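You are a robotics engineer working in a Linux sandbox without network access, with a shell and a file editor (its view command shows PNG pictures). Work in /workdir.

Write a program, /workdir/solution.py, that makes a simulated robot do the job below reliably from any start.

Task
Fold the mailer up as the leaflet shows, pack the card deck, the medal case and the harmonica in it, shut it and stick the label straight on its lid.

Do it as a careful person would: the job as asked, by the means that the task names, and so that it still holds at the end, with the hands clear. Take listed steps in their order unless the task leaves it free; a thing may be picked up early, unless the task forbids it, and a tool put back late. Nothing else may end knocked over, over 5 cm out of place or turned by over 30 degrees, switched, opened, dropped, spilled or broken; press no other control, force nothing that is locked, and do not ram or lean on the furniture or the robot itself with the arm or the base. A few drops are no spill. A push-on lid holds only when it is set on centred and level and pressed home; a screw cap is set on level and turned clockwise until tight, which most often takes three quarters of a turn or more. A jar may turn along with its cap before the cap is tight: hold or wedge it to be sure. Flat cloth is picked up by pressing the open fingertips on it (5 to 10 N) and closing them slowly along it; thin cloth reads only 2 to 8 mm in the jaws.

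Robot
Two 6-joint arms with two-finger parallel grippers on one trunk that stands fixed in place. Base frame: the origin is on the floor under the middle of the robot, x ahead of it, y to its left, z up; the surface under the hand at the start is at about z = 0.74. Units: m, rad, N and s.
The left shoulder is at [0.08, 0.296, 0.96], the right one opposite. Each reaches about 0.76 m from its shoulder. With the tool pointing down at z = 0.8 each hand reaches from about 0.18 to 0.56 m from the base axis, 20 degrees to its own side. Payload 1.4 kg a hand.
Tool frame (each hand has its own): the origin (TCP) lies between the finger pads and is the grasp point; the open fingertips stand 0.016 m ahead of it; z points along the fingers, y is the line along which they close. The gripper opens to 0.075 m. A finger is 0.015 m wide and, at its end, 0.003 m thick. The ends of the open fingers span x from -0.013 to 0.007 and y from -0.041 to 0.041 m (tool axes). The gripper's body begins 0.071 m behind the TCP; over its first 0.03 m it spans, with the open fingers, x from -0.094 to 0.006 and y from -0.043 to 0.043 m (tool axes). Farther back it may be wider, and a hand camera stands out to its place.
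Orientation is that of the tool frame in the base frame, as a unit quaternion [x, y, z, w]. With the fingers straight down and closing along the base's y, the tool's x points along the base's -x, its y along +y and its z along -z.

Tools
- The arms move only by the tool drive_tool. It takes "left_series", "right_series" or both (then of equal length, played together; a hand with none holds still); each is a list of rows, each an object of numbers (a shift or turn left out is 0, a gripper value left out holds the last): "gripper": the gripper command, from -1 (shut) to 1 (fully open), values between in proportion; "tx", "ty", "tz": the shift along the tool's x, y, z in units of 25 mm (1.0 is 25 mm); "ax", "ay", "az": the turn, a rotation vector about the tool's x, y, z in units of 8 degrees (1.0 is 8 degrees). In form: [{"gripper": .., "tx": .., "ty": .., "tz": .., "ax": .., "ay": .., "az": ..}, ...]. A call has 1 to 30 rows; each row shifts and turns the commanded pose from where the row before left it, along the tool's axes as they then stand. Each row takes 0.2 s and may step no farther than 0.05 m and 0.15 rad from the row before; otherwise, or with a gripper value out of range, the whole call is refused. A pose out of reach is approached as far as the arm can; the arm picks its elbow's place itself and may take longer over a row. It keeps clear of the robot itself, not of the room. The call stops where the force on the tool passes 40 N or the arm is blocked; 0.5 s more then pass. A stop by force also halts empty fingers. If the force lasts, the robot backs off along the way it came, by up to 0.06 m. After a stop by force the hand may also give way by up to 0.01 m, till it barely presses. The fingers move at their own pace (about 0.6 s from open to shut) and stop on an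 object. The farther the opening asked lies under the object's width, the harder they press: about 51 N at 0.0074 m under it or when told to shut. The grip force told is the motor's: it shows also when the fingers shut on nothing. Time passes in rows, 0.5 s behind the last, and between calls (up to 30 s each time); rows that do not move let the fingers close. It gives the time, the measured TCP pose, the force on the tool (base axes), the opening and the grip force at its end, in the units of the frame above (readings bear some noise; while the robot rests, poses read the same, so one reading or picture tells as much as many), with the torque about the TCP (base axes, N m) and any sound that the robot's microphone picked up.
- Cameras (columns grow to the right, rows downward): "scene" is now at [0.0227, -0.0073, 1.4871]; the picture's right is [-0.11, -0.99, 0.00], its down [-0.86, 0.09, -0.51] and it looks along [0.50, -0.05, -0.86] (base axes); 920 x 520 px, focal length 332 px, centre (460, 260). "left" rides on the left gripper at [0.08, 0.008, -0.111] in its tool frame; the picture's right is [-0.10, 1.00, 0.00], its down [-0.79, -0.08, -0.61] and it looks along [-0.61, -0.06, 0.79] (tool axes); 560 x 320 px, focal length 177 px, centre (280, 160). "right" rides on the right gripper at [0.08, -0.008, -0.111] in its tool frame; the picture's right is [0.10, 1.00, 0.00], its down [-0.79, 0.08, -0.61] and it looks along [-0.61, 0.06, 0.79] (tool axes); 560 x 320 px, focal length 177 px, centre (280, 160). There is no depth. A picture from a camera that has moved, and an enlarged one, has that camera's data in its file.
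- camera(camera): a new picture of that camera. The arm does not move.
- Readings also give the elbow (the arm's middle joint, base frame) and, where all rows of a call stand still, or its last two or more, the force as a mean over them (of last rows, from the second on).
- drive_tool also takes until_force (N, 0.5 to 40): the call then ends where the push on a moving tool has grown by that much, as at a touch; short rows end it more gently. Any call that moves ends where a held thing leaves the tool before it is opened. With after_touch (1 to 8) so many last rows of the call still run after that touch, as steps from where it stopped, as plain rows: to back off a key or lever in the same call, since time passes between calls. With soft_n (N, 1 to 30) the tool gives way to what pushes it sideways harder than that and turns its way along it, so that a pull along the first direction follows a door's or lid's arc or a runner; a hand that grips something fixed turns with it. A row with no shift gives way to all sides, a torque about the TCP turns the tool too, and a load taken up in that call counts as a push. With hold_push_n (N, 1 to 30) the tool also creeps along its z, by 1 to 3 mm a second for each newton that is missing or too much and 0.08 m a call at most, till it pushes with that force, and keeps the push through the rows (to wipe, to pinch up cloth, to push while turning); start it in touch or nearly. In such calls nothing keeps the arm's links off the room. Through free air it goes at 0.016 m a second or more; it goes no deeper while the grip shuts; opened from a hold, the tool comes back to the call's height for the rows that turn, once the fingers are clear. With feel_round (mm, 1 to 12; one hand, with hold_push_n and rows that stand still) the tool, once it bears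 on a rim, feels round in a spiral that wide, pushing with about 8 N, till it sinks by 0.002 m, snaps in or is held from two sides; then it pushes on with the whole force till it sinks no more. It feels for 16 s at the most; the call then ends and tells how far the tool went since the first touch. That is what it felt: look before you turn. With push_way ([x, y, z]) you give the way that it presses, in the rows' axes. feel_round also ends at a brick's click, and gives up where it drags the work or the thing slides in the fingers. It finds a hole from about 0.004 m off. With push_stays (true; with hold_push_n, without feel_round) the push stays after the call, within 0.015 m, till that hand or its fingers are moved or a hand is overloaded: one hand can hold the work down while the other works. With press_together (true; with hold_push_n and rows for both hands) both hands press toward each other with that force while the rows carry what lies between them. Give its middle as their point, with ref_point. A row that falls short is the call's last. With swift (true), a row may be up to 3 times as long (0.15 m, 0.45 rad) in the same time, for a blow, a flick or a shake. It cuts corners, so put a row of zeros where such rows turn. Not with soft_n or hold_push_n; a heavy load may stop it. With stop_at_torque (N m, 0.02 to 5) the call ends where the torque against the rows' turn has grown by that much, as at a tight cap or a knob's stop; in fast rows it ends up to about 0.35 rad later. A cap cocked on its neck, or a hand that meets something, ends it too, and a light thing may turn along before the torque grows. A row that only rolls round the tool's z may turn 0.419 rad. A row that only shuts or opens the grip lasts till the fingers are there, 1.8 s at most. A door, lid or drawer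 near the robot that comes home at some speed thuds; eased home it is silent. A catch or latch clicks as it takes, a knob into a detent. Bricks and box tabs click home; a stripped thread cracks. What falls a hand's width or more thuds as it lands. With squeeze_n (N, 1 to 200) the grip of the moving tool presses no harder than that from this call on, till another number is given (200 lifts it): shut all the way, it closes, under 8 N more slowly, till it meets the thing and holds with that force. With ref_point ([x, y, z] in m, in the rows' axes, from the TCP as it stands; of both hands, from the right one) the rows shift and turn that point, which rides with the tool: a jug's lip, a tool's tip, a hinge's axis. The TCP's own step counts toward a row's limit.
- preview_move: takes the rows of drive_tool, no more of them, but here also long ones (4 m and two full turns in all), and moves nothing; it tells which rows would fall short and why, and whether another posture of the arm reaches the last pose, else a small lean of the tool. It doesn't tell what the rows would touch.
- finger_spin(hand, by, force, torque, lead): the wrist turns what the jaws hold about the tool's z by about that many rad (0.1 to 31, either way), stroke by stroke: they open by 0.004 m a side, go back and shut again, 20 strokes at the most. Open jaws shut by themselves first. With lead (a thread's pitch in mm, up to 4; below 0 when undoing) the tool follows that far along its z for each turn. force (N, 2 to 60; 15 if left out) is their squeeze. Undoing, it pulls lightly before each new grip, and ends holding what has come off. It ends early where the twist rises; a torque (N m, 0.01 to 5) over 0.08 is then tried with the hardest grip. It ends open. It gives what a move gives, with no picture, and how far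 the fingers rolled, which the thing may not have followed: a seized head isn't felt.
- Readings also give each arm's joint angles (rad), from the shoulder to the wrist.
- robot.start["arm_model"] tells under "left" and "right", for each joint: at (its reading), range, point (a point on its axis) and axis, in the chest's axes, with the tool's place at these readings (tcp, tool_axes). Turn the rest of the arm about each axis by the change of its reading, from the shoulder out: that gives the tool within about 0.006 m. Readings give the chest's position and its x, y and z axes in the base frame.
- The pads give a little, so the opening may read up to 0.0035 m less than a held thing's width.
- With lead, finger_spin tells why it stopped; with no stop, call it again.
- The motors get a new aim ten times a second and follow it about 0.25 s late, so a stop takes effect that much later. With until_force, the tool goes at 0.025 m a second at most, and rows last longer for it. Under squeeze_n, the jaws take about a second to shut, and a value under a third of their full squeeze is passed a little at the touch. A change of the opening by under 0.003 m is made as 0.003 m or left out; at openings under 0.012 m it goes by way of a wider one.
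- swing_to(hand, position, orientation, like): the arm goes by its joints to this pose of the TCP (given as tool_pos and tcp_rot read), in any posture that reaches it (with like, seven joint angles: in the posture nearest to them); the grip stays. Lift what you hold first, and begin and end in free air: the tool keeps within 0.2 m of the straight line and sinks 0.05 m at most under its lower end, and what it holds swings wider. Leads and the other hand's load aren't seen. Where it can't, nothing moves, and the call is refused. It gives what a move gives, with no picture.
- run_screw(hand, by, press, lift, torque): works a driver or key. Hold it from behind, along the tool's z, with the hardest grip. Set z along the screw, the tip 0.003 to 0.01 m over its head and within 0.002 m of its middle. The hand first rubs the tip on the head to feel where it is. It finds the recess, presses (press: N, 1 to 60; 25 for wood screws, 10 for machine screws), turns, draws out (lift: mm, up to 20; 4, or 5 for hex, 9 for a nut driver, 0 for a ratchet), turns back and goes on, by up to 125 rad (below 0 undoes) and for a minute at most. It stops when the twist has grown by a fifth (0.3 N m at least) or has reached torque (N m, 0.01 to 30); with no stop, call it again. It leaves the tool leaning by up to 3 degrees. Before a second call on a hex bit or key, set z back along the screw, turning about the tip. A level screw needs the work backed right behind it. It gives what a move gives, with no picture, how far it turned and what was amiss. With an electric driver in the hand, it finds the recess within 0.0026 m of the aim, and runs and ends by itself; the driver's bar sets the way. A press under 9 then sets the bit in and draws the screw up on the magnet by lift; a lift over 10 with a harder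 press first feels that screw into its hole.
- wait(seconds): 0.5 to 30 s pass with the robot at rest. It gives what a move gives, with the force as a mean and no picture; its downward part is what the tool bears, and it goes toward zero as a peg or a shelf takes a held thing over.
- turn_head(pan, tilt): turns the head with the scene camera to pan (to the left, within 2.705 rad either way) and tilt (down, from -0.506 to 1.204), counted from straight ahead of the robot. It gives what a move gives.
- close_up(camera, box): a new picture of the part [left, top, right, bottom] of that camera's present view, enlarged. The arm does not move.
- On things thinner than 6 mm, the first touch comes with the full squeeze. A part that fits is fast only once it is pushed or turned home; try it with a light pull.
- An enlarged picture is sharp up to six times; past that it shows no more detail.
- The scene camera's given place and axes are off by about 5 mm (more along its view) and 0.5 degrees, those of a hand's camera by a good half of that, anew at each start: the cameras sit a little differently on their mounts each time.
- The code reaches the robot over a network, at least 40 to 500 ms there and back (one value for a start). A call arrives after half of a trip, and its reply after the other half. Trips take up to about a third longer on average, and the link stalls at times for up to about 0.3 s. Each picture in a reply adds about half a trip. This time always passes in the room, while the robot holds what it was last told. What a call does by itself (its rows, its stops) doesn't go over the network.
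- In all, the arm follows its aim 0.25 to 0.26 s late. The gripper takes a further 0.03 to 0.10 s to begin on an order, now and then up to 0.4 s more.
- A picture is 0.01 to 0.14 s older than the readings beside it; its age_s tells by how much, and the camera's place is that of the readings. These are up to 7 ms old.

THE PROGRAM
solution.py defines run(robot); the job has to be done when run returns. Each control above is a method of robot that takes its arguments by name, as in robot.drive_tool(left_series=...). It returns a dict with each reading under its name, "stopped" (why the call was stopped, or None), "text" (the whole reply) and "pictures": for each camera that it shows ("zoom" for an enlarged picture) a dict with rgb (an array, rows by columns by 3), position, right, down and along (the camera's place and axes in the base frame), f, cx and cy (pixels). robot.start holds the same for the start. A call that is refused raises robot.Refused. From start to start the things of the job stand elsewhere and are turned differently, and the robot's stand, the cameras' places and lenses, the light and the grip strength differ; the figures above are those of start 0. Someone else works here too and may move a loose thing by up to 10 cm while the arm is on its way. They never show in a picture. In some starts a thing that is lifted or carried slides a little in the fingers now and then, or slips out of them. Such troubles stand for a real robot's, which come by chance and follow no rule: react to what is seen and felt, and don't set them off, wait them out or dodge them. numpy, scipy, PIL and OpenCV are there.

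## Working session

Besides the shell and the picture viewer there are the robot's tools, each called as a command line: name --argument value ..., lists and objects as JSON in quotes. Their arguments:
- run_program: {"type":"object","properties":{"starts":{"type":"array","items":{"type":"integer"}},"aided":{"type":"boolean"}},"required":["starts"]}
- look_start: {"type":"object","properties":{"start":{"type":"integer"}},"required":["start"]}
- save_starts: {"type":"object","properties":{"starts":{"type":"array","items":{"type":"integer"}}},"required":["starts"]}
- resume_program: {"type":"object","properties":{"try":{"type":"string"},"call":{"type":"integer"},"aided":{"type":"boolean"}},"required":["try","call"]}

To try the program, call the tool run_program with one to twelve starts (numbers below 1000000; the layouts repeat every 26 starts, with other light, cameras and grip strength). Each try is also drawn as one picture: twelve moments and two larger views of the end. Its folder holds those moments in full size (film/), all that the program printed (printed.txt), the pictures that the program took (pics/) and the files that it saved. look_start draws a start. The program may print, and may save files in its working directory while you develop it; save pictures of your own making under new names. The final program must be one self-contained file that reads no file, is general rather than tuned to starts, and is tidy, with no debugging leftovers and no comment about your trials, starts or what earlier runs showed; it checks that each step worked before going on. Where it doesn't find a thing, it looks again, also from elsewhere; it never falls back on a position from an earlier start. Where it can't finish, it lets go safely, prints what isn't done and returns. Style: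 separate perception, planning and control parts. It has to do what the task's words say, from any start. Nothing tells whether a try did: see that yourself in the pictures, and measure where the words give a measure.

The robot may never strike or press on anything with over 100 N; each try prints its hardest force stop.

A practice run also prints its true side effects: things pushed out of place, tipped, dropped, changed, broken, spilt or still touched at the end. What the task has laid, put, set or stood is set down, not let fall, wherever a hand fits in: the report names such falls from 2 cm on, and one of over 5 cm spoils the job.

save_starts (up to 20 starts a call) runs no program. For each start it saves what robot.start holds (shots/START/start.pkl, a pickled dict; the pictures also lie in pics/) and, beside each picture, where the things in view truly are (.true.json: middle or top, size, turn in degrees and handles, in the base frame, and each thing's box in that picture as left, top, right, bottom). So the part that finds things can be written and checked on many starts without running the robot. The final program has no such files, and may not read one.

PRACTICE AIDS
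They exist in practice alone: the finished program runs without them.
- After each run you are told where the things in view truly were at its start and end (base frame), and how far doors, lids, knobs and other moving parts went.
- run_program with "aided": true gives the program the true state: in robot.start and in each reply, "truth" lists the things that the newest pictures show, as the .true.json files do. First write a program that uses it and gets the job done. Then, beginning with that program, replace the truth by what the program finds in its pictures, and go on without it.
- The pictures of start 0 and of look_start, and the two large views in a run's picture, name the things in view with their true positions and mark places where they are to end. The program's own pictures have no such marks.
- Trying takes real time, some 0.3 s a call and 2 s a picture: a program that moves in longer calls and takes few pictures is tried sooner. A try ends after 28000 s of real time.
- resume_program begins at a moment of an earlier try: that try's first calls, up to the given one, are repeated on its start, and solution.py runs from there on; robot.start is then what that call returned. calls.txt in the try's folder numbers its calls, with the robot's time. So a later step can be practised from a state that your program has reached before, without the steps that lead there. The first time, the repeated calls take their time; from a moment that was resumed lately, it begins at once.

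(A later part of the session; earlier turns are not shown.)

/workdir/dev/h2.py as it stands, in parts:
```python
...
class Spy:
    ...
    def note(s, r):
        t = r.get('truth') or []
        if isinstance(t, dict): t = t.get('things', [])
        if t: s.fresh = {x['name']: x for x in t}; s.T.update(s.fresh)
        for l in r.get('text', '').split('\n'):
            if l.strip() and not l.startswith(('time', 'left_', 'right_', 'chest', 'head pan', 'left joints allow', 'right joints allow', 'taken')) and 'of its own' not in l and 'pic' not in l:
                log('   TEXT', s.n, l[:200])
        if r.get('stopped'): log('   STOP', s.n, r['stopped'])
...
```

```bash
cd /workdir && python3 - <<'E'
import cv2,numpy as np
f=['runs/077_start7/ov_199_0.jpg','runs/077_start7/ov_199_1.jpg','runs/077_start16/ov_185_0.jpg','runs/077_start5/ov_170_0.jpg']
im=[cv2.resize(cv2.imread(x),(700,396)) for x in f];cv2.imwrite('dev/t.png',np.vstack([np.hstack(im[:2]),np.hstack(im[2:])]))
E
dev/lg 77_start7 "CHECKPOINT 5_fron" "CHECKPOINT 6 "; dev/lg 77_start5 "CHECKPOINT 5_back" "CHECKPOINT 6 "
```

```text
CHECKPOINT 5_fron 173 pics 48 t 402 cpu 36
  plan_hold  left F19 o0 m25
   177 press l at(-21 33 -4) miss(1 -3 5) F(-0 -0 -17) w0
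   181 go_under r at(40 -126 1) miss(0 0 1) F(1 2 -3) w0
   182 go_under r at(38 -12 36) miss(2 -1 1) F(0 5 -6) w0
   184 back_off r at(39 -128 70) miss(1 -0 1) F(-1 -2 2) w0
  LOOK 186 0.420 -0.003 -38.9 e-4,-6,+0.1 w0.05 FW=82(81)
CHECKPOINT 5_back 186 pics 50 t 454 cpu 39
  plan_hold  right F19 o60 m25
   189 press r at(209 -6 -8) miss(1 6 10) F(-0 -0 -17) w60
   190 release l at(-23 46 33) miss(0 0 1) F(-0 1 2) w0
   193 go_under l at(-112 205 66) miss(-0 -0 0) F(1 -0 -1) w0
   195 go_under l at(-64 1 45) miss(14 13 -7) F(1 -4 -8) w0
   197 back_off l at(-107 133 174) miss(1 1 2) F(-1 0 1) w0
  LOOK 199 0.418 -0.002 -38.9 e-6,-5,+0.1 w0.12 BW=123 LID=1(1)
   200 release r at(224 -29 22) miss(0 0 1) F(0 0 0) w60
CHECKPOINT 6 200 pics 52 t 516 cpu 42
CHECKPOINT 5_fron 245 pics 78 t 594 cpu 86
CHECKPOINT 5_back 245 pics 78 t 594 cpu 86
  plan_hold  right F19 o60 m5
   TEXT 246 stops so far: 1
   TEXT 247 stops so far: 1
   TEXT 248 stops so far: 1
   TEXT 249 stops so far: 1
   249 press r at(191 -4 -6) miss(4 4 7) F(-1 -0 -17) w60
   TEXT 250 stops so far: 1
   TEXT 251 stops so far: 1
   TEXT 252 stops so far: 1
   252 go_under l at(-114 206 63) miss(2 -0 2) F(1 -0 -1) w0
   TEXT 253 left hand out of reach, approached as far as the arm can: row 5 (row 5: the arm would meet the robot's body; short by 0.005 m and 0.017 rad)
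   TEXT 253 stops so far: 1
   TEXT 254 stops so far: 1
   TEXT 255 stops so far: 1
   255 go_under l at(-59 3 42) miss(9 11 -3) F(1 -3 -6) w0
   TEXT 256 stops so far: 1
   TEXT 257 stops so far: 1
   257 back_off l at(-107 133 176) miss(1 -1 0) F(-1 1 2) w0
  LOOK 259 0.322 -0.164 -25.3 e-7,-3,-0.3 w0.24 BW=84 LID=5(4) TF=3(11) RFE=3(-1) ROW=9(-0)
   TEXT 260 stops so far: 1
   260 release r at(190 -11 32) miss(1 1 1) F(0 0 1) w60
   TEXT 261 stops so far: 1
   TEXT 262 left hand out of reach, approached as far as the arm can: row 28 (row 28: the arm would meet the robot's body; short by 0.018 m and 0.035 rad)
   TEXT 262 stops so far: 1
   REFUSED 262 swing_to it found no way there; nothing moved
  SETBACK 262 the left hand does not get there < pinch tr travel glide send
   NOWAY slack 1.09 [1.09 0.58 1.92 0.05 2.16 0.39] [1.29 0.58 1.78 0.2  2.01 0.74] 0.0304
      {'body': (92.1, -22.8), 'mailer': (-3.7, -28.2)}
      {'body': (-2.5, -73.6), 'mailer': (15.5, 48.3)}
   TEXT 263 left hand out of reach, approached as far as the arm can: row 5 (row 5: the arm would meet the robot's body; short by 0.012 m and 0.0 rad)
   TEXT 263 stops so far: 1
   TEXT 264 stops so far: 1
   TEXT 264 stopped (left hand): the held thing left the tool; the commanded pose is now the measured one
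   STOP 264 stopped (left hand): the held thing left the tool; the commanded pose is now the measured one
   264 let_go l at(-48 80 99) miss(-7 -3 -3) F(-4 -1 3) w45
   TEXT 265 stops so far: 1
   TEXT 266 stops so far: 1
   TEXT 267 stops so far: 1
  LOOK 269 0.311 -0.134 -41.8 e-13,-12,+3.2 w0.15 FW=84(78) BW=64 RFE=-4(-1) RBE=-4(1) ROW=5(-0) RWT=-3(0) RIW=-3(0)
  LOOK 270 0.310 -0.130 -42.3 e-14,-8,+2.7 w0.14 FW=83(78) BW=65 RFE=2(-1) RBE=-4(1) ROW=6(-0) RWT=-2(0) RIW=-2(0)
  LOOK 271 0.318 -0.125 -44.6 e-6,-3,+0.4 w0.13 FW=77(78) BW=61 RFE=0(-1) RBE=-3(1) ROW=2(-0) RWT=1(0) RIW=1(0)
  LOOK 272 0.318 -0.126 -44.6 e-6,-4,+0.4 w0.12 FW=77(78) BW=60 RFE=1(-1) RBE=-2(1) ROW=1(-0) RWT=1(0) RIW=1(0)
  LOOK 273 0.319 -0.126 -44.6 e-5,-4,+0.4 w0.12 FW=77(78) BW=60 RFE=1(-1) RBE=-2(1) ROW=2(-0) RWT=-0(0) RIW=-1(0)
  LOOK 274 0.319 -0.126 -44.6 e-5,-4,+0.4 w0.13 FW=77(78) BW=60 RFE=1(-1) RBE=-3(1) ROW=2(-0) RWT=0(0) RIW=0(0)
  LOOK 275 0.318 -0.126 -44.7 e-6,-4,+0.3 w0.14 FW=77(78) BW=60 RFE=3(-1) RBE=1(1) ROW=6(-0) RWT=-3(0) RIW=-3(0)
  LOOK 276 0.319 -0.126 -44.5 e-5,-4,+0.5 w0.12 FW=77(78) BW=60 RFE=1(-1) RBE=-3(1) ROW=1(-0) RWT=-0(0) RIW=1(0)
  LOOK 277 0.318 -0.125 -44.5 e-6,-4,+0.5 w0.12 FW=77(78) BW=60 RFE=3(-1) RBE=1(1) ROW=0(-0) RWT=2(0) RIW=3(0)
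  LOOK 278 0.318 -0.125 -44.6 e-6,-3,+0.4 w0.12 FW=77(78) BW=61 RFE=1(-1) RBE=-1(1) ROW=0(-0) RWT=2(0) RIW=3(0)
  LOOK 279 0.311 -0.129 -46.7 e-13,-7,-1.7 w0.13 FW=100(78) BW=58 RFE=3(-1) RBE=-13(1) ROW=57(-0) RWT=-30(0) RIW=-28(0)
  LOOK 280 0.311 -0.129 -46.8 e-13,-7,-1.8 w0.14 FW=84(78) BW=59 RFE=9(-1) RBE=-12(1) ROW=60(-0) RWT=-34(0) RIW=-31(0)
  LOOK 281 0.318 -0.125 -44.6 e-6,-3,+0.4 w0.14 FW=77(78) BW=61 RFE=1(-1) RBE=-2(1) ROW=0(-0) RWT=2(0) RIW=3(0)
   TEXT 282 stops so far: 1
   TEXT 283 stops so far: 1
   TEXT 284 stops so far: 1
   TEXT 285 left hand out of reach, approached as far as the arm can: row 3 (row 3: the arm would meet the robot's body; short by 0.009 m and 0.017 rad)
   TEXT 285 stops so far: 1
   REFUSED 285 swing_to it found no way there; nothing moved
  SETBACK 285 the left hand does not get there < pinch tr travel glide send
   NOWAY slack 1.00 [1.19 0.57 2.1  0.05 2.16 0.  ] [1.38 0.48 1.94 0.19 2.11 0.34] 0.0304
      {'table': (14.3, 66.0), 'body': (50.7, -33.6), 'mailer': (11.1, 36.1)}
      {'body': (-38.3, -71.7), 'mailer': (15.5, 74.1)}
   TEXT 286 left hand out of reach, approached as far as the arm can: row 5 (row 5: the arm would meet the robot's body; short by 0.011 m and 0.0 rad)
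   TEXT 286 stops so far: 1
   TEXT 287 stops so far: 2
   TEXT 287 stopped (left hand): the arm was blocked (hand on the robot's body); the commanded pose is now the measured one
   STOP 287 stopped (left hand): the arm was blocked (hand on the robot's body); the commanded pose is now the measured one
   287 let_go l at(-89 46 24) miss(-29 -19 36) F(-22 -14 30) w45
   TEXT 288 left hand out of reach, approached as far as the arm can: row 5 (row 5: the arm would meet the robot's body; short by 0.006 m and 0.035 rad)
   TEXT 288 stops so far: 2
   TEXT 289 stops so far: 2
   TEXT 290 stops so far: 2
   TEXT 291 stops so far: 2
   TEXT 292 stops so far: 2
  LOOK 294 0.281 -0.171 -39.8 e-62,+116,-22.8 w0.40 FW=36(78) BW=71(34) RFE=-12(-1) RBE=-2 ROW=13(1) RWT=7 RIW=7
  LOOK 295 0.280 -0.178 -39.8 e-64,+109,-22.8 w0.38 FW=31(78) BW=67(34) RFE=-13(-1) RBE=-2 ROW=17(1) RWT=7 RIW=7
  LOOK 296 0.309 -0.217 -22.3 e-35,+70,-5.3 w0.27 FW=25(78) BW=57(34) RFE=-0(-1) RBE=-2 ROW=-0(1) RWT=2 RIW=3
  LOOK 297 0.309 -0.223 -18.5 e-35,+64,-1.5 w0.26 FW=36(78) BW=55(34) RFE=1(-1) RBE=-2 ROW=-1(1) RWT=3 RIW=4
  LOOK 298 0.294 -0.261 -18.9 e-50,+26,-1.9 w0.16 FW=83(78) BW=41(34) RFE=6(-1) RBE=-9 ROW=31(1) RWT=13 RIW=12
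  LOOK 299 0.324 -0.287 -16.7 e-20,-0,+0.3 w0.15 FW=96(78) BW=23(34) RFE=-4(-1) RBE=-9 ROW=28(1) RWT=12 RIW=11
  LOOK 300 0.296 -0.214 -30.4 e-48,+73,-13.4 w0.26 FW=41(78) BW=57(34) RFE=1(-1) RBE=-34 ROW=27(1) RWT=6 RIW=6
  LOOK 301 0.299 -0.234 -25.7 e-45,+53,-8.7 w0.22 FW=50(78) BW=51(34) RFE=0(-1) RBE=-19 ROW=52(1) RWT=6 RIW=7
  LOOK 302 0.338 -0.295 -16.0 e-6,-8,+1.0 w0.13 FW=101(78) BW=14(34) RFE=-26(-1) RBE=7 ROW=12(1) RWT=-1 RIW=0
  LOOK 303 0.338 -0.298 -16.5 e-6,-11,+0.5 w0.19 FW=101(78) BW=10(34) RFE=-18(-1) RBE=1 ROW=17(1) RWT=-4 RIW=-3
  LOOK 304 0.295 -0.239 -24.4 e-49,+48,-7.4 w0.20 FW=59(78) BW=49(34) RFE=29(-1) RBE=-5 ROW=34(1) RWT=18 RIW=17
  LOOK 305 0.320 -0.279 -18.4 e-24,+8,-1.4 w0.15 FW=90(78) BW=27(34) RFE=29(-1) RBE=-3 ROW=37(1) RWT=15 RIW=15
  LOOK 306 0.323 -0.280 -18.5 e-21,+7,-1.5 w0.14 FW=90(78) BW=27(34) RFE=29(-1) RBE=-3 ROW=37(1) RWT=15 RIW=15
CHECKPOINT 5_fron 306 pics 108 t 756 cpu 137
CHECKPOINT 5_back 306 pics 108 t 756 cpu 137
  plan_hold  right F19 o60 m-14
  plan_hold  right F19 o0 m1
   TEXT 307 stops so far: 2
   TEXT 308 stops so far: 2
   TEXT 309 stops so far: 2
   TEXT 310 stops so far: 2
   310 press r at(207 9 -7) miss(3 -9 8) F(-0 -1 -16) w0
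   TEXT 311 left hand out of reach, approached as far as the arm can: row 16 (row 16: the arm would meet the robot's body; short by 0.024 m and 0.105 rad)
   TEXT 311 stops so far: 2
   TEXT 312 stops so far: 3
   TEXT 312 stopped (left hand): the arm was blocked (hand on the robot's body); the commanded pose is now the measured one
   STOP 312 stopped (left hand): the arm was blocked (hand on the robot's body); the commanded pose is now the measured one
   TEXT 313 stops so far: 4
   TEXT 313 stopped (left hand): the arm was blocked (hand on the robot's body); the commanded pose is now the measured one
   STOP 313 stopped (left hand): the arm was blocked (hand on the robot's body); the commanded pose is now the measured one
   TEXT 314 left hand out of reach, approached as far as the arm can: row 1 (row 1: the arm would meet the robot's body; short by 0.009 m and 0.017 rad)
   TEXT 314 stops so far: 4
   TEXT 315 stops so far: 5
   TEXT 315 stopped (left hand): the arm was blocked (hand on the robot's body); the commanded pose is now the measured one
   STOP 315 stopped (left hand): the arm was blocked (hand on the robot's body); the commanded pose is now the measured one
   315 go_under l at(-93 253 60) miss(-19 -46 2) F(17 -14 -20) w0
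   TEXT 316 stops so far: 5
   316 go_under l at(-90 281 78) miss(-22 -44 -6) F(32 -21 -38) w0
  SETBACK 316 a finger does not get under the card < fold_side fold_long_walls fold_wall_over fold_wall_over go_under
GAVE UP 6 a finger does not get under the card
   TEXT 317 stops so far: 5
   317 let_go l at(-97 328 128) miss(-31 -35 -19) F(57 -32 -70) w15
   TEXT 318 stops so far: 5
   318 let_go r at(223 34 117) miss(-18 -13 -63) F(3 -0 -19) w15
   TEXT 319 stops so far: 5
   TEXT 320 stops so far: 5
CHECKPOINT 5_back 157 pics 47 t 385 cpu 35
  plan_hold  right F19 o60 m25
   160 press r at(211 -5 -2) miss(-1 5 4) F(-0 0 -18) w60
   161 release l at(-25 46 32) miss(1 -0 1) F(0 0 0) w0
   164 go_under l at(-112 206 64) miss(0 0 0) F(1 0 -0) w0
   166 go_under l at(-64 4 42) miss(14 10 -5) F(1 -4 -8) w0
   168 back_off l at(-107 135 175) miss(1 -1 1) F(-1 0 1) w0
  LOOK 170 0.412 -0.009 -39.3 e+8,+2,+0.7 w0.11 BW=81 LID=3(1)
   171 release r at(222 -29 27) miss(1 1 1) F(0 -0 1) w60
CHECKPOINT 6 171 pics 49 t 448 cpu 37
```

View /workdir/dev/t.png

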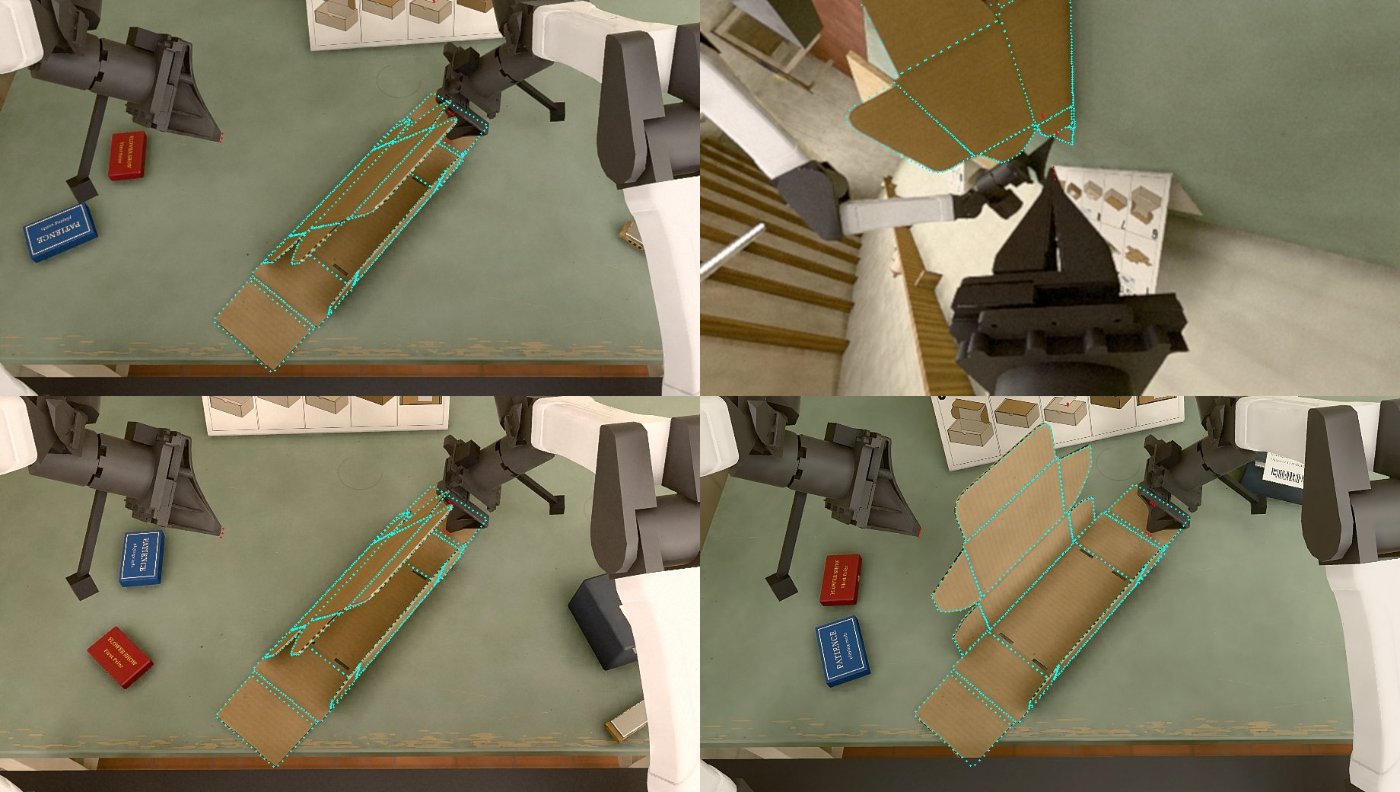

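```bash
cd /workdir && sed -i "s/'left joints allow', /'left joints allow', 'stops so far', /" dev/h2.py; echo "### 2"; dev/lg 77_start2 "== 9" "SETBACK 421" 150 | grep -v "let_go\|pinch\|stops so"; echo "### 5";dev/lg 77_start5 "== 9" "== 10" 150 | grep -v "let_go\|pinch\|stops so"
```

```text
### 2
== 9 shut the lid
   343 bend_wings l at(-132 59 143) miss(-0 1 3) F(0 -0 -3) w2
   343 bend_wings r at(132 60 146) miss(-0 1 -0) F(-0 -0 -4) w2
   345 bend_wings l at(-118 27 144) miss(1 1 2) F(0 0 -3) w2
   347 bend_wings r at(119 29 145) miss(-2 -1 1) F(0 -0 -3) w2
  LOOK 351 0.414 -0.032 -93.4 e+7,-5,-0.4 w0.21 LID=3 LBE=82(90) LLW=50(48) LWT=84(91) LIW=83(88) RLW=48(49) RWT=94(82)
   355 bend_tuck l at(-55 -58 58) miss(0 -0 3) F(1 0 -10) w2
   359 bend_tuck r at(56 77 176) miss(-1 -0 1) F(0 -1 -2) w2
   361 bend_tuck r at(58 39 212) miss(-3 -0 2) F(1 -3 -0) w2
  LOOK 365 0.415 -0.033 -93.9 e+8,-6,+0.1 w0.23 LID=-7 TF=63(64) LBE=82(90) LWT=85(91) LIW=84(88)
   372 lower_lid l at(-83 -29 85) miss(-0 3 -1) F(3 1 -2) w45
   372 lower_lid r at(83 -29 80) miss(0 4 5) F(-1 0 -1) w44
   374 lower_lid l at(-128 -11 145) miss(0 0 -0) F(-1 -1 0) w45
   374 lower_lid r at(128 -10 146) miss(-0 -1 -1) F(1 -1 1) w44
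  LOOK 377 0.421 -0.033 -92.6 e+8,-6,-0.6 w0.03 LID=35 TF=68(67) LLW=88(88) LWT=85(91) LIW=84(88) RFE=84(90) RLW=85(88) RWT=94(82)
   380 tuck_in l at(-97 -52 73) miss(1 2 3) F(1 0 -9) w0
   384 tuck_in r at(-0 -3 108) miss(0 -12 -4) F(0 -2 -2) w70
   385 tuck_in l at(-137 -50 95) miss(1 -0 0) F(0 0 0) w0
   386 tuck_in r at(0 -14 75) miss(-0 -7 -0) F(-0 -1 -7) w70
   388 release r at(22 -14 110) miss(0 -0 -2) F(0 -0 1) w70
  LOOK 392 0.422 -0.032 -92.2 e+8,-5,-0.2 w0.02 LID=64 TF=60(59) LWT=85(91) RFE=84(90) RBE=82(90) RWT=94(82) RIW=94(97)
   395 tuck_in l at(-97 -52 73) miss(1 2 3) F(1 0 -9) w0
   399 tuck_in r at(3 -13 100) miss(-3 -6 3) F(0 -1 -1) w71
   400 tuck_in l at(-136 -50 95) miss(-0 -0 0) F(-1 -0 1) w0
   401 tuck_in r at(5 -20 75) miss(-5 -4 -2) F(-2 0 -10) w70
   403 release r at(26 -20 109) miss(0 -1 -1) F(-0 0 -0) w70
  LOOK 407 0.442 -0.023 -83.3 e+6,-5,-0.3 w0.03 LID=71 TF=57(55) LWT=85(92) RFE=84(90) RWT=93(82) RIW=93(98)
   TEXT 410 left hand out of reach, approached as far as the arm can: row 6 (row 6: joint 6 at its end (1 is at the shoulder); short by 0.009 m and 0.
   REFUSED 410 swing_to it found no way there; nothing moved
  SETBACK 410 the left hand does not get there < tuck_in send
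  LOOK 416 0.443 -0.023 -83.3 e+7,-5,-0.3 w0.01 LID=70 TF=56 LLW=78 RLW=90(89) RWT=93(82)
  LOOK 417 0.444 -0.023 -83.3 e+8,-5,-0.3 w0.01 LID=71 TF=54 LLW=78 RFE=84(90) RLW=90(89) RWT=93(82)
  LOOK 418 0.444 -0.023 -83.2 e+8,-5,-0.2 w0.02 LID=69 TF=55 LLW=78 RFE=84(90) RLW=91(89) RWT=93(82)
   TEXT 421 left hand out of reach, approached as far as the arm can: row 6 (row 6: joint 6 at its end (1 is at the shoulder); short by 0.01 m and 0.0
   REFUSED 421 swing_to it found no way there; nothing moved
  SETBACK 421 the left hand does not get there < tuck_in send
### 5
== 9 shut the lid
   381 bend_wings l at(-131 58 141) miss(-1 2 5) F(-0 -0 -3) w2
   381 bend_wings r at(132 60 145) miss(-0 1 1) F(-1 0 -4) w2
   383 bend_wings l at(-118 26 142) miss(1 2 5) F(-0 -0 -3) w2
   385 bend_wings r at(118 28 146) miss(-1 0 1) F(-0 -0 -3) w2
  LOOK 389 0.427 -0.015 -93.2 e+9,+1,+0.8 w0.14 LID=1 LFE=85(90) LBE=81(90) LLW=49(47) LWT=85(91) LIW=85(89) RLW=49(50) RWT=92(82) RIW=94(98)
   393 bend_tuck l at(-58 -61 56) miss(3 2 5) F(0 -0 -10) w2
   397 bend_tuck r at(56 73 178) miss(-1 2 -1) F(-1 2 -3) w2
   399 bend_tuck r at(57 35 211) miss(-2 0 3) F(1 -2 -1) w2
  LOOK 403 0.427 -0.015 -93.2 e+9,+1,-0.2 w0.10 LID=-6 TF=62(64) LFE=85(90) LBE=81(90) LWT=85(91) LIW=85(89)
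   410 lower_lid l at(-83 -30 81) miss(0 4 4) F(2 1 -1) w45
   410 lower_lid r at(82 -29 84) miss(1 3 1) F(-2 1 -2) w44
   412 lower_lid l at(-128 -12 144) miss(0 1 1) F(-2 -1 1) w44
   412 lower_lid r at(127 -10 144) miss(1 -0 1) F(2 -1 1) w44
  LOOK 415 0.433 -0.015 -94.1 e+9,+2,-0.1 w0.03 LID=35 TF=66(66) LFE=85(90) LLW=88(88) LWT=85(91) RFE=82(90) RLW=86(88) RWT=93(82)
   418 tuck_in l at(-97 -53 72) miss(1 3 4) F(1 0 -9) w0
   422 tuck_in r at(1 -4 109) miss(-1 -11 -4) F(0 -2 -2) w70
   423 tuck_in l at(-136 -50 95) miss(0 0 1) F(-1 -1 1) w0
   424 tuck_in r at(5 -21 68) miss(-5 -1 7) F(0 -1 -5) w70
   426 release r at(25 -21 103) miss(1 -0 -1) F(0 -0 1) w70
  LOOK 430 0.431 -0.014 -93.7 e+6,+3,+0.3 w0.02 LID=93 TF=85 LFE=85(90) LWT=85(91) LIW=85(89) RFE=82(90) RBE=82(90) RLW=86(89) ROW=94(90) RWT=93(81)
CHECKPOINT 10 430 pics 102 t 1221 cpu 89
== 10 stick the label on
```

```bash
cd /workdir && echo "### 1"; dev/lg 77_start1 "== 9" "SETBACK 420" 150 | grep -v "let_go\|stops so"; echo "### 12";dev/lg 77_start12 "== 9" "SETBACK 465" 150 | grep -v "let_go\|stops so"
```

```text
### 1
== 9 shut the lid
   373 pinch l at(-133 59 144) miss(1 1 2) F(1 1 -1) w2
   373 pinch r at(132 61 144) miss(-0 1 2) F(-1 0 -1) w2
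   374 bend_wings l at(-133 59 143) miss(1 1 3) F(1 0 -4) w2
   374 bend_wings r at(132 61 144) miss(-0 1 2) F(-1 0 -4) w2
   376 bend_wings l at(-118 27 143) miss(2 2 3) F(-0 -1 -2) w2
   378 bend_wings r at(117 28 145) miss(-0 1 1) F(0 -1 -2) w2
  LOOK 382 0.414 -0.014 -94.4 e-6,+12,-0.4 w0.11 LID=2 LLW=48(48) LWT=87(91) LIW=85(89) RLW=48(48) RWT=89(84) RIW=90(95)
   385 pinch l at(-56 -60 58) miss(1 2 2) F(0 0 -0) w2
   386 bend_tuck l at(-57 -61 56) miss(2 2 4) F(1 0 -10) w2
   389 pinch r at(55 60 235) miss(-0 1 -0) F(-0 0 -1) w2
   390 bend_tuck r at(56 75 175) miss(-1 1 2) F(0 -0 -2) w2
   392 bend_tuck r at(57 38 213) miss(-2 -1 1) F(2 -3 0) w2
  LOOK 396 0.412 -0.014 -93.9 e-7,+12,+0.1 w0.11 LID=-9 TF=67(66) LBE=82(90) LWT=87(91) LIW=86(89)
   404 lower_lid l at(-81 12 155) miss(-2 -37 -69) F(5 2 -12) w45
   404 lower_lid r at(79 12 154) miss(4 -37 -69) F(-4 2 -11) w44
   406 lower_lid l at(-128 -8 148) miss(0 -1 -1) F(-1 -0 0) w44
   406 lower_lid r at(128 -9 148) miss(-0 -0 -1) F(1 -1 0) w44
  LOOK 409 0.397 -0.026 -89.8 e+38,+9,+6.2 w0.40 LID=39(26) TF=63(67) LBE=82(90) LLW=92(21) LWT=87(95) RBE=82(90) RLW=60(21) RWT=90(95) RIW=92(85)
  SETBACK 409 the mailer does not lie as it should < shut_lid lower_lid look
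  LOOK 415 0.353 -0.023 -96.4 e-6,+12,-0.4 w0.05 LID=26 TF=69(67) LLW=22(21) LWT=87(95) RBE=82(90) RLW=76(21) RWT=90(95) RIW=92(85)
  LOOK 416 0.353 -0.023 -96.5 e-6,+12,-0.5 w0.07 LID=25 TF=69(67) LLW=20(21) LWT=87(95) RBE=82(90) RLW=84(21) RWT=90(95) RIW=92(85)
  LOOK 417 0.353 -0.023 -96.5 e-6,+12,-0.5 w0.13 LID=25 TF=69(67) LLW=20(21) LWT=87(95) RBE=82(90) RLW=85(21) RWT=90(95) RIW=92(85)
   TEXT 420 right hand out of reach, approached as far as the arm can: row 22 (row 22: the arm would meet the robot's body; short by 0.012 m and 0.052
   REFUSED 420 swing_to it found no way there; nothing moved
  SETBACK 420 the right hand does not get there < pinch tr travel glide send
### 12
== 9 shut the lid
   400 pinch l at(-132 63 146) miss(0 -0 -0) F(1 1 -2) w2
   400 pinch r at(132 61 145) miss(0 1 1) F(-0 0 -1) w2
   401 bend_wings l at(-133 63 146) miss(1 0 0) F(1 1 -5) w2
   401 bend_wings r at(132 61 144) miss(-0 1 2) F(-0 -0 -3) w2
   403 bend_wings l at(-118 31 146) miss(1 -0 0) F(0 -0 -3) w2
   405 bend_wings r at(118 31 144) miss(-2 -0 2) F(0 -1 -2) w2
  LOOK 409 0.430 -0.030 -95.3 e+8,-4,-0.3 w0.06 LID=1 LLW=47(49) RFE=86(90) RLW=49(49) RWT=90(82) RIW=89(98)
   412 pinch l at(-56 -58 58) miss(1 -0 2) F(0 -0 -1) w2
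   413 bend_tuck l at(-57 -59 57) miss(2 0 4) F(1 0 -11) w2
   416 pinch r at(56 58 239) miss(-1 1 -4) F(-1 0 -1) w2
   417 bend_tuck r at(57 72 176) miss(-2 1 1) F(-0 1 -2) w2
   419 bend_tuck r at(57 34 213) miss(-2 -0 0) F(1 -1 -1) w2
  LOOK 423 0.429 -0.030 -94.9 e+7,-4,+0.1 w0.02 LID=-7(-9) TF=66(66) RWT=90(82)
   431 lower_lid l at(-80 11 154) miss(-2 -36 -69) F(5 2 -12) w45
   431 lower_lid r at(80 12 151) miss(3 -37 -66) F(-3 0 -11) w45
   433 lower_lid l at(-127 -10 146) miss(-0 0 -0) F(-1 -1 1) w44
   433 lower_lid r at(128 -10 146) miss(-0 0 0) F(1 -0 1) w44
  LOOK 436 0.417 -0.039 -98.6 e+39,-8,+0.4 w0.28 LID=27(16) TF=46(66) LLW=79(36) LWT=90(94) LIW=91(86) RLW=83(35) RIW=90(86)
   439 tuck_in l at(-97 -52 72) miss(1 2 3) F(1 0 -10) w0
   443 tuck_in r at(-3 8 118) miss(3 -26 -15) F(-1 -3 -4) w70
   444 tuck_in l at(-136 -50 97) miss(0 -0 -2) F(0 0 0) w0
   TEXT 445 stopped in row 7 (right hand): the held thing left the tool; the commanded pose is now the measured one
   STOP 445 stopped in row 7 (right hand): the held thing left the tool; the commanded pose is now the measured one
  SETBACK 445 a move was stopped: stopped in row 7 (right hand): the held thing left the tool; the commanded pose is now the measured one < tuck_in se
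  LOOK 452 0.411 -0.046 -102.4 e+40,-9,-0.4 w0.25 LID=25(12) TF=72(82) LLW=38(38) RFE=84(90) RLW=71(35) RIW=91(86)
  LOOK 453 0.409 -0.045 -102.1 e+38,-8,-0.1 w0.24 LID=24(12) TF=73(82) LLW=38(38) RFE=85(90) RLW=71(35) RIW=92(86)
  LOOK 454 0.379 -0.039 -102.1 e+8,-2,-0.1 w0.06 LID=12(12) TF=84(82) LLW=38(38) RFE=85(90) RLW=63(35) RIW=92(86)
  LOOK 455 0.379 -0.039 -102.2 e+8,-2,-0.2 w0.02 LID=11(12) TF=86(82) LLW=38(38) RFE=85(90) RLW=35(35) RIW=92(86)
  LOOK 456 0.379 -0.039 -102.1 e+8,-2,-0.1 w0.00 LID=11(12) TF=85(82) LLW=38(38) RFE=86(90) RLW=35(35) RIW=92(86)
   461 pinch l at(-123 14 137) miss(0 1 1) F(1 2 -1) w2
   461 pinch r at(124 16 138) miss(0 0 1) F(-1 1 -1) w2
   462 bend_wings l at(-123 14 136) miss(0 0 2) F(1 1 -4) w2
   462 bend_wings r at(125 17 137) miss(-1 -0 2) F(-1 0 -3) w2
   463 bend_wings l at(-99 -2 134) miss(-4 3 1) F(-0 1 -4) w2
   464 bend_wings r at(99 -3 135) miss(5 4 0) F(0 2 -3) w2
   TEXT 465 right hand out of reach, approached as far as the arm can: row 10 (row 10: the arm would meet the robot's body; short by 0.01 m and 0.0 ra
   REFUSED 465 swing_to it found no way there; nothing moved
```

```bash
cd /workdir; wc -l src/*.py; ls runs | tail -20; cat src/h_run.py
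```

```text
    84 src/a_geo.py
   161 src/b_arm.py
   179 src/c_mailer.py
    91 src/d1_view.py
   145 src/d2_track.py
   145 src/d3_things.py
    78 src/d4_calib.py
    36 src/d5_eyes.py
   272 src/e1_room.py
   206 src/e2_strokes.py
    84 src/e3_lid.py
    44 src/e4_label.py
   282 src/e5_layout.py
   182 src/f_control.py
    93 src/g1_bench.py
   108 src/g2_survey.py
   115 src/g3_items.py
   241 src/g4_walls.py
   103 src/g5_lid.py
    81 src/g6_label.py
    59 src/h_run.py
  2789 total
071_start12
072_start12
072_start2
072_start3
072_start5
073_start12
073_start2
073_start3
073_start5
073_start7
073_start9
074_start3
075_start3
076_start3
077_start1
077_start12
077_start16
077_start2
077_start5
077_start7


# ======================================================================
# The job: its steps
# ======================================================================

def side_creases(side):
    return ["front wall", "back wall"] + [side + part for part in (" front ear", " back ear", *ROLL)]


# Each step goes on from whatever state the mailer is in; the creases are those that it may leave changed.
STEPS = (("find the mailer", find_mailer, None),
         ("calibrate the left arm", lambda bench: calibrate(bench, "left"), None),
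         ("calibrate the right arm", lambda bench: calibrate(bench, "right"), None),
         ("make room for the mailer", clear_ground, None),
         ("lay the blank ready", lay_blank, None),
         ("fold the long walls", fold_long_walls, ["base", "front wall", "back wall", "lid"]),
         ("fold the right side", lambda bench: fold_side(bench, "right"), side_creases("right")),
         ("fold the left side", lambda bench: fold_side(bench, "left"), side_creases("left")),
         ("pack the items", pack, ["lid"]),
         ("shut the lid", shut_lid, ["lid", "tuck flap", *WINGS]),
         ("stick the label on", stick_label, ["lid"]),
         ("press the label down", press_label, ["lid"]))
TRIES = 5


def recover(bench, creases):
    """After a setback: take the hands away and see anew how the mailer and a lost item lie."""
    bench.stand_back()
    if creases:
        find_mailer_again(bench, creases)
    if bench.carried:
        find_things(bench, [bench.carried])
        bench.carried = None


def carry_out(bench, step, creases):
    """Try a step till it works; gives what stood in its way the last time, or None."""
    trouble = None
    for _ in range(TRIES):
        try:
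            if trouble:
                recover(bench, creases)
            step(bench)
            return None
        except (Setback, bench.robot.Refused) as setback:
            trouble = str(setback)
    return trouble


def run(robot):
    bench = Bench(robot)
    for number, (name, step, creases) in enumerate(STEPS):
        trouble = carry_out(bench, step, creases)
        if trouble:
            bench.stand_back()
            print(f"Stopped, as {trouble}. Not done: " + "; ".join(name for name, _, _ in STEPS[number:]) + ".")
            return
    print("The mailer is folded, packed, shut and labelled.")
```

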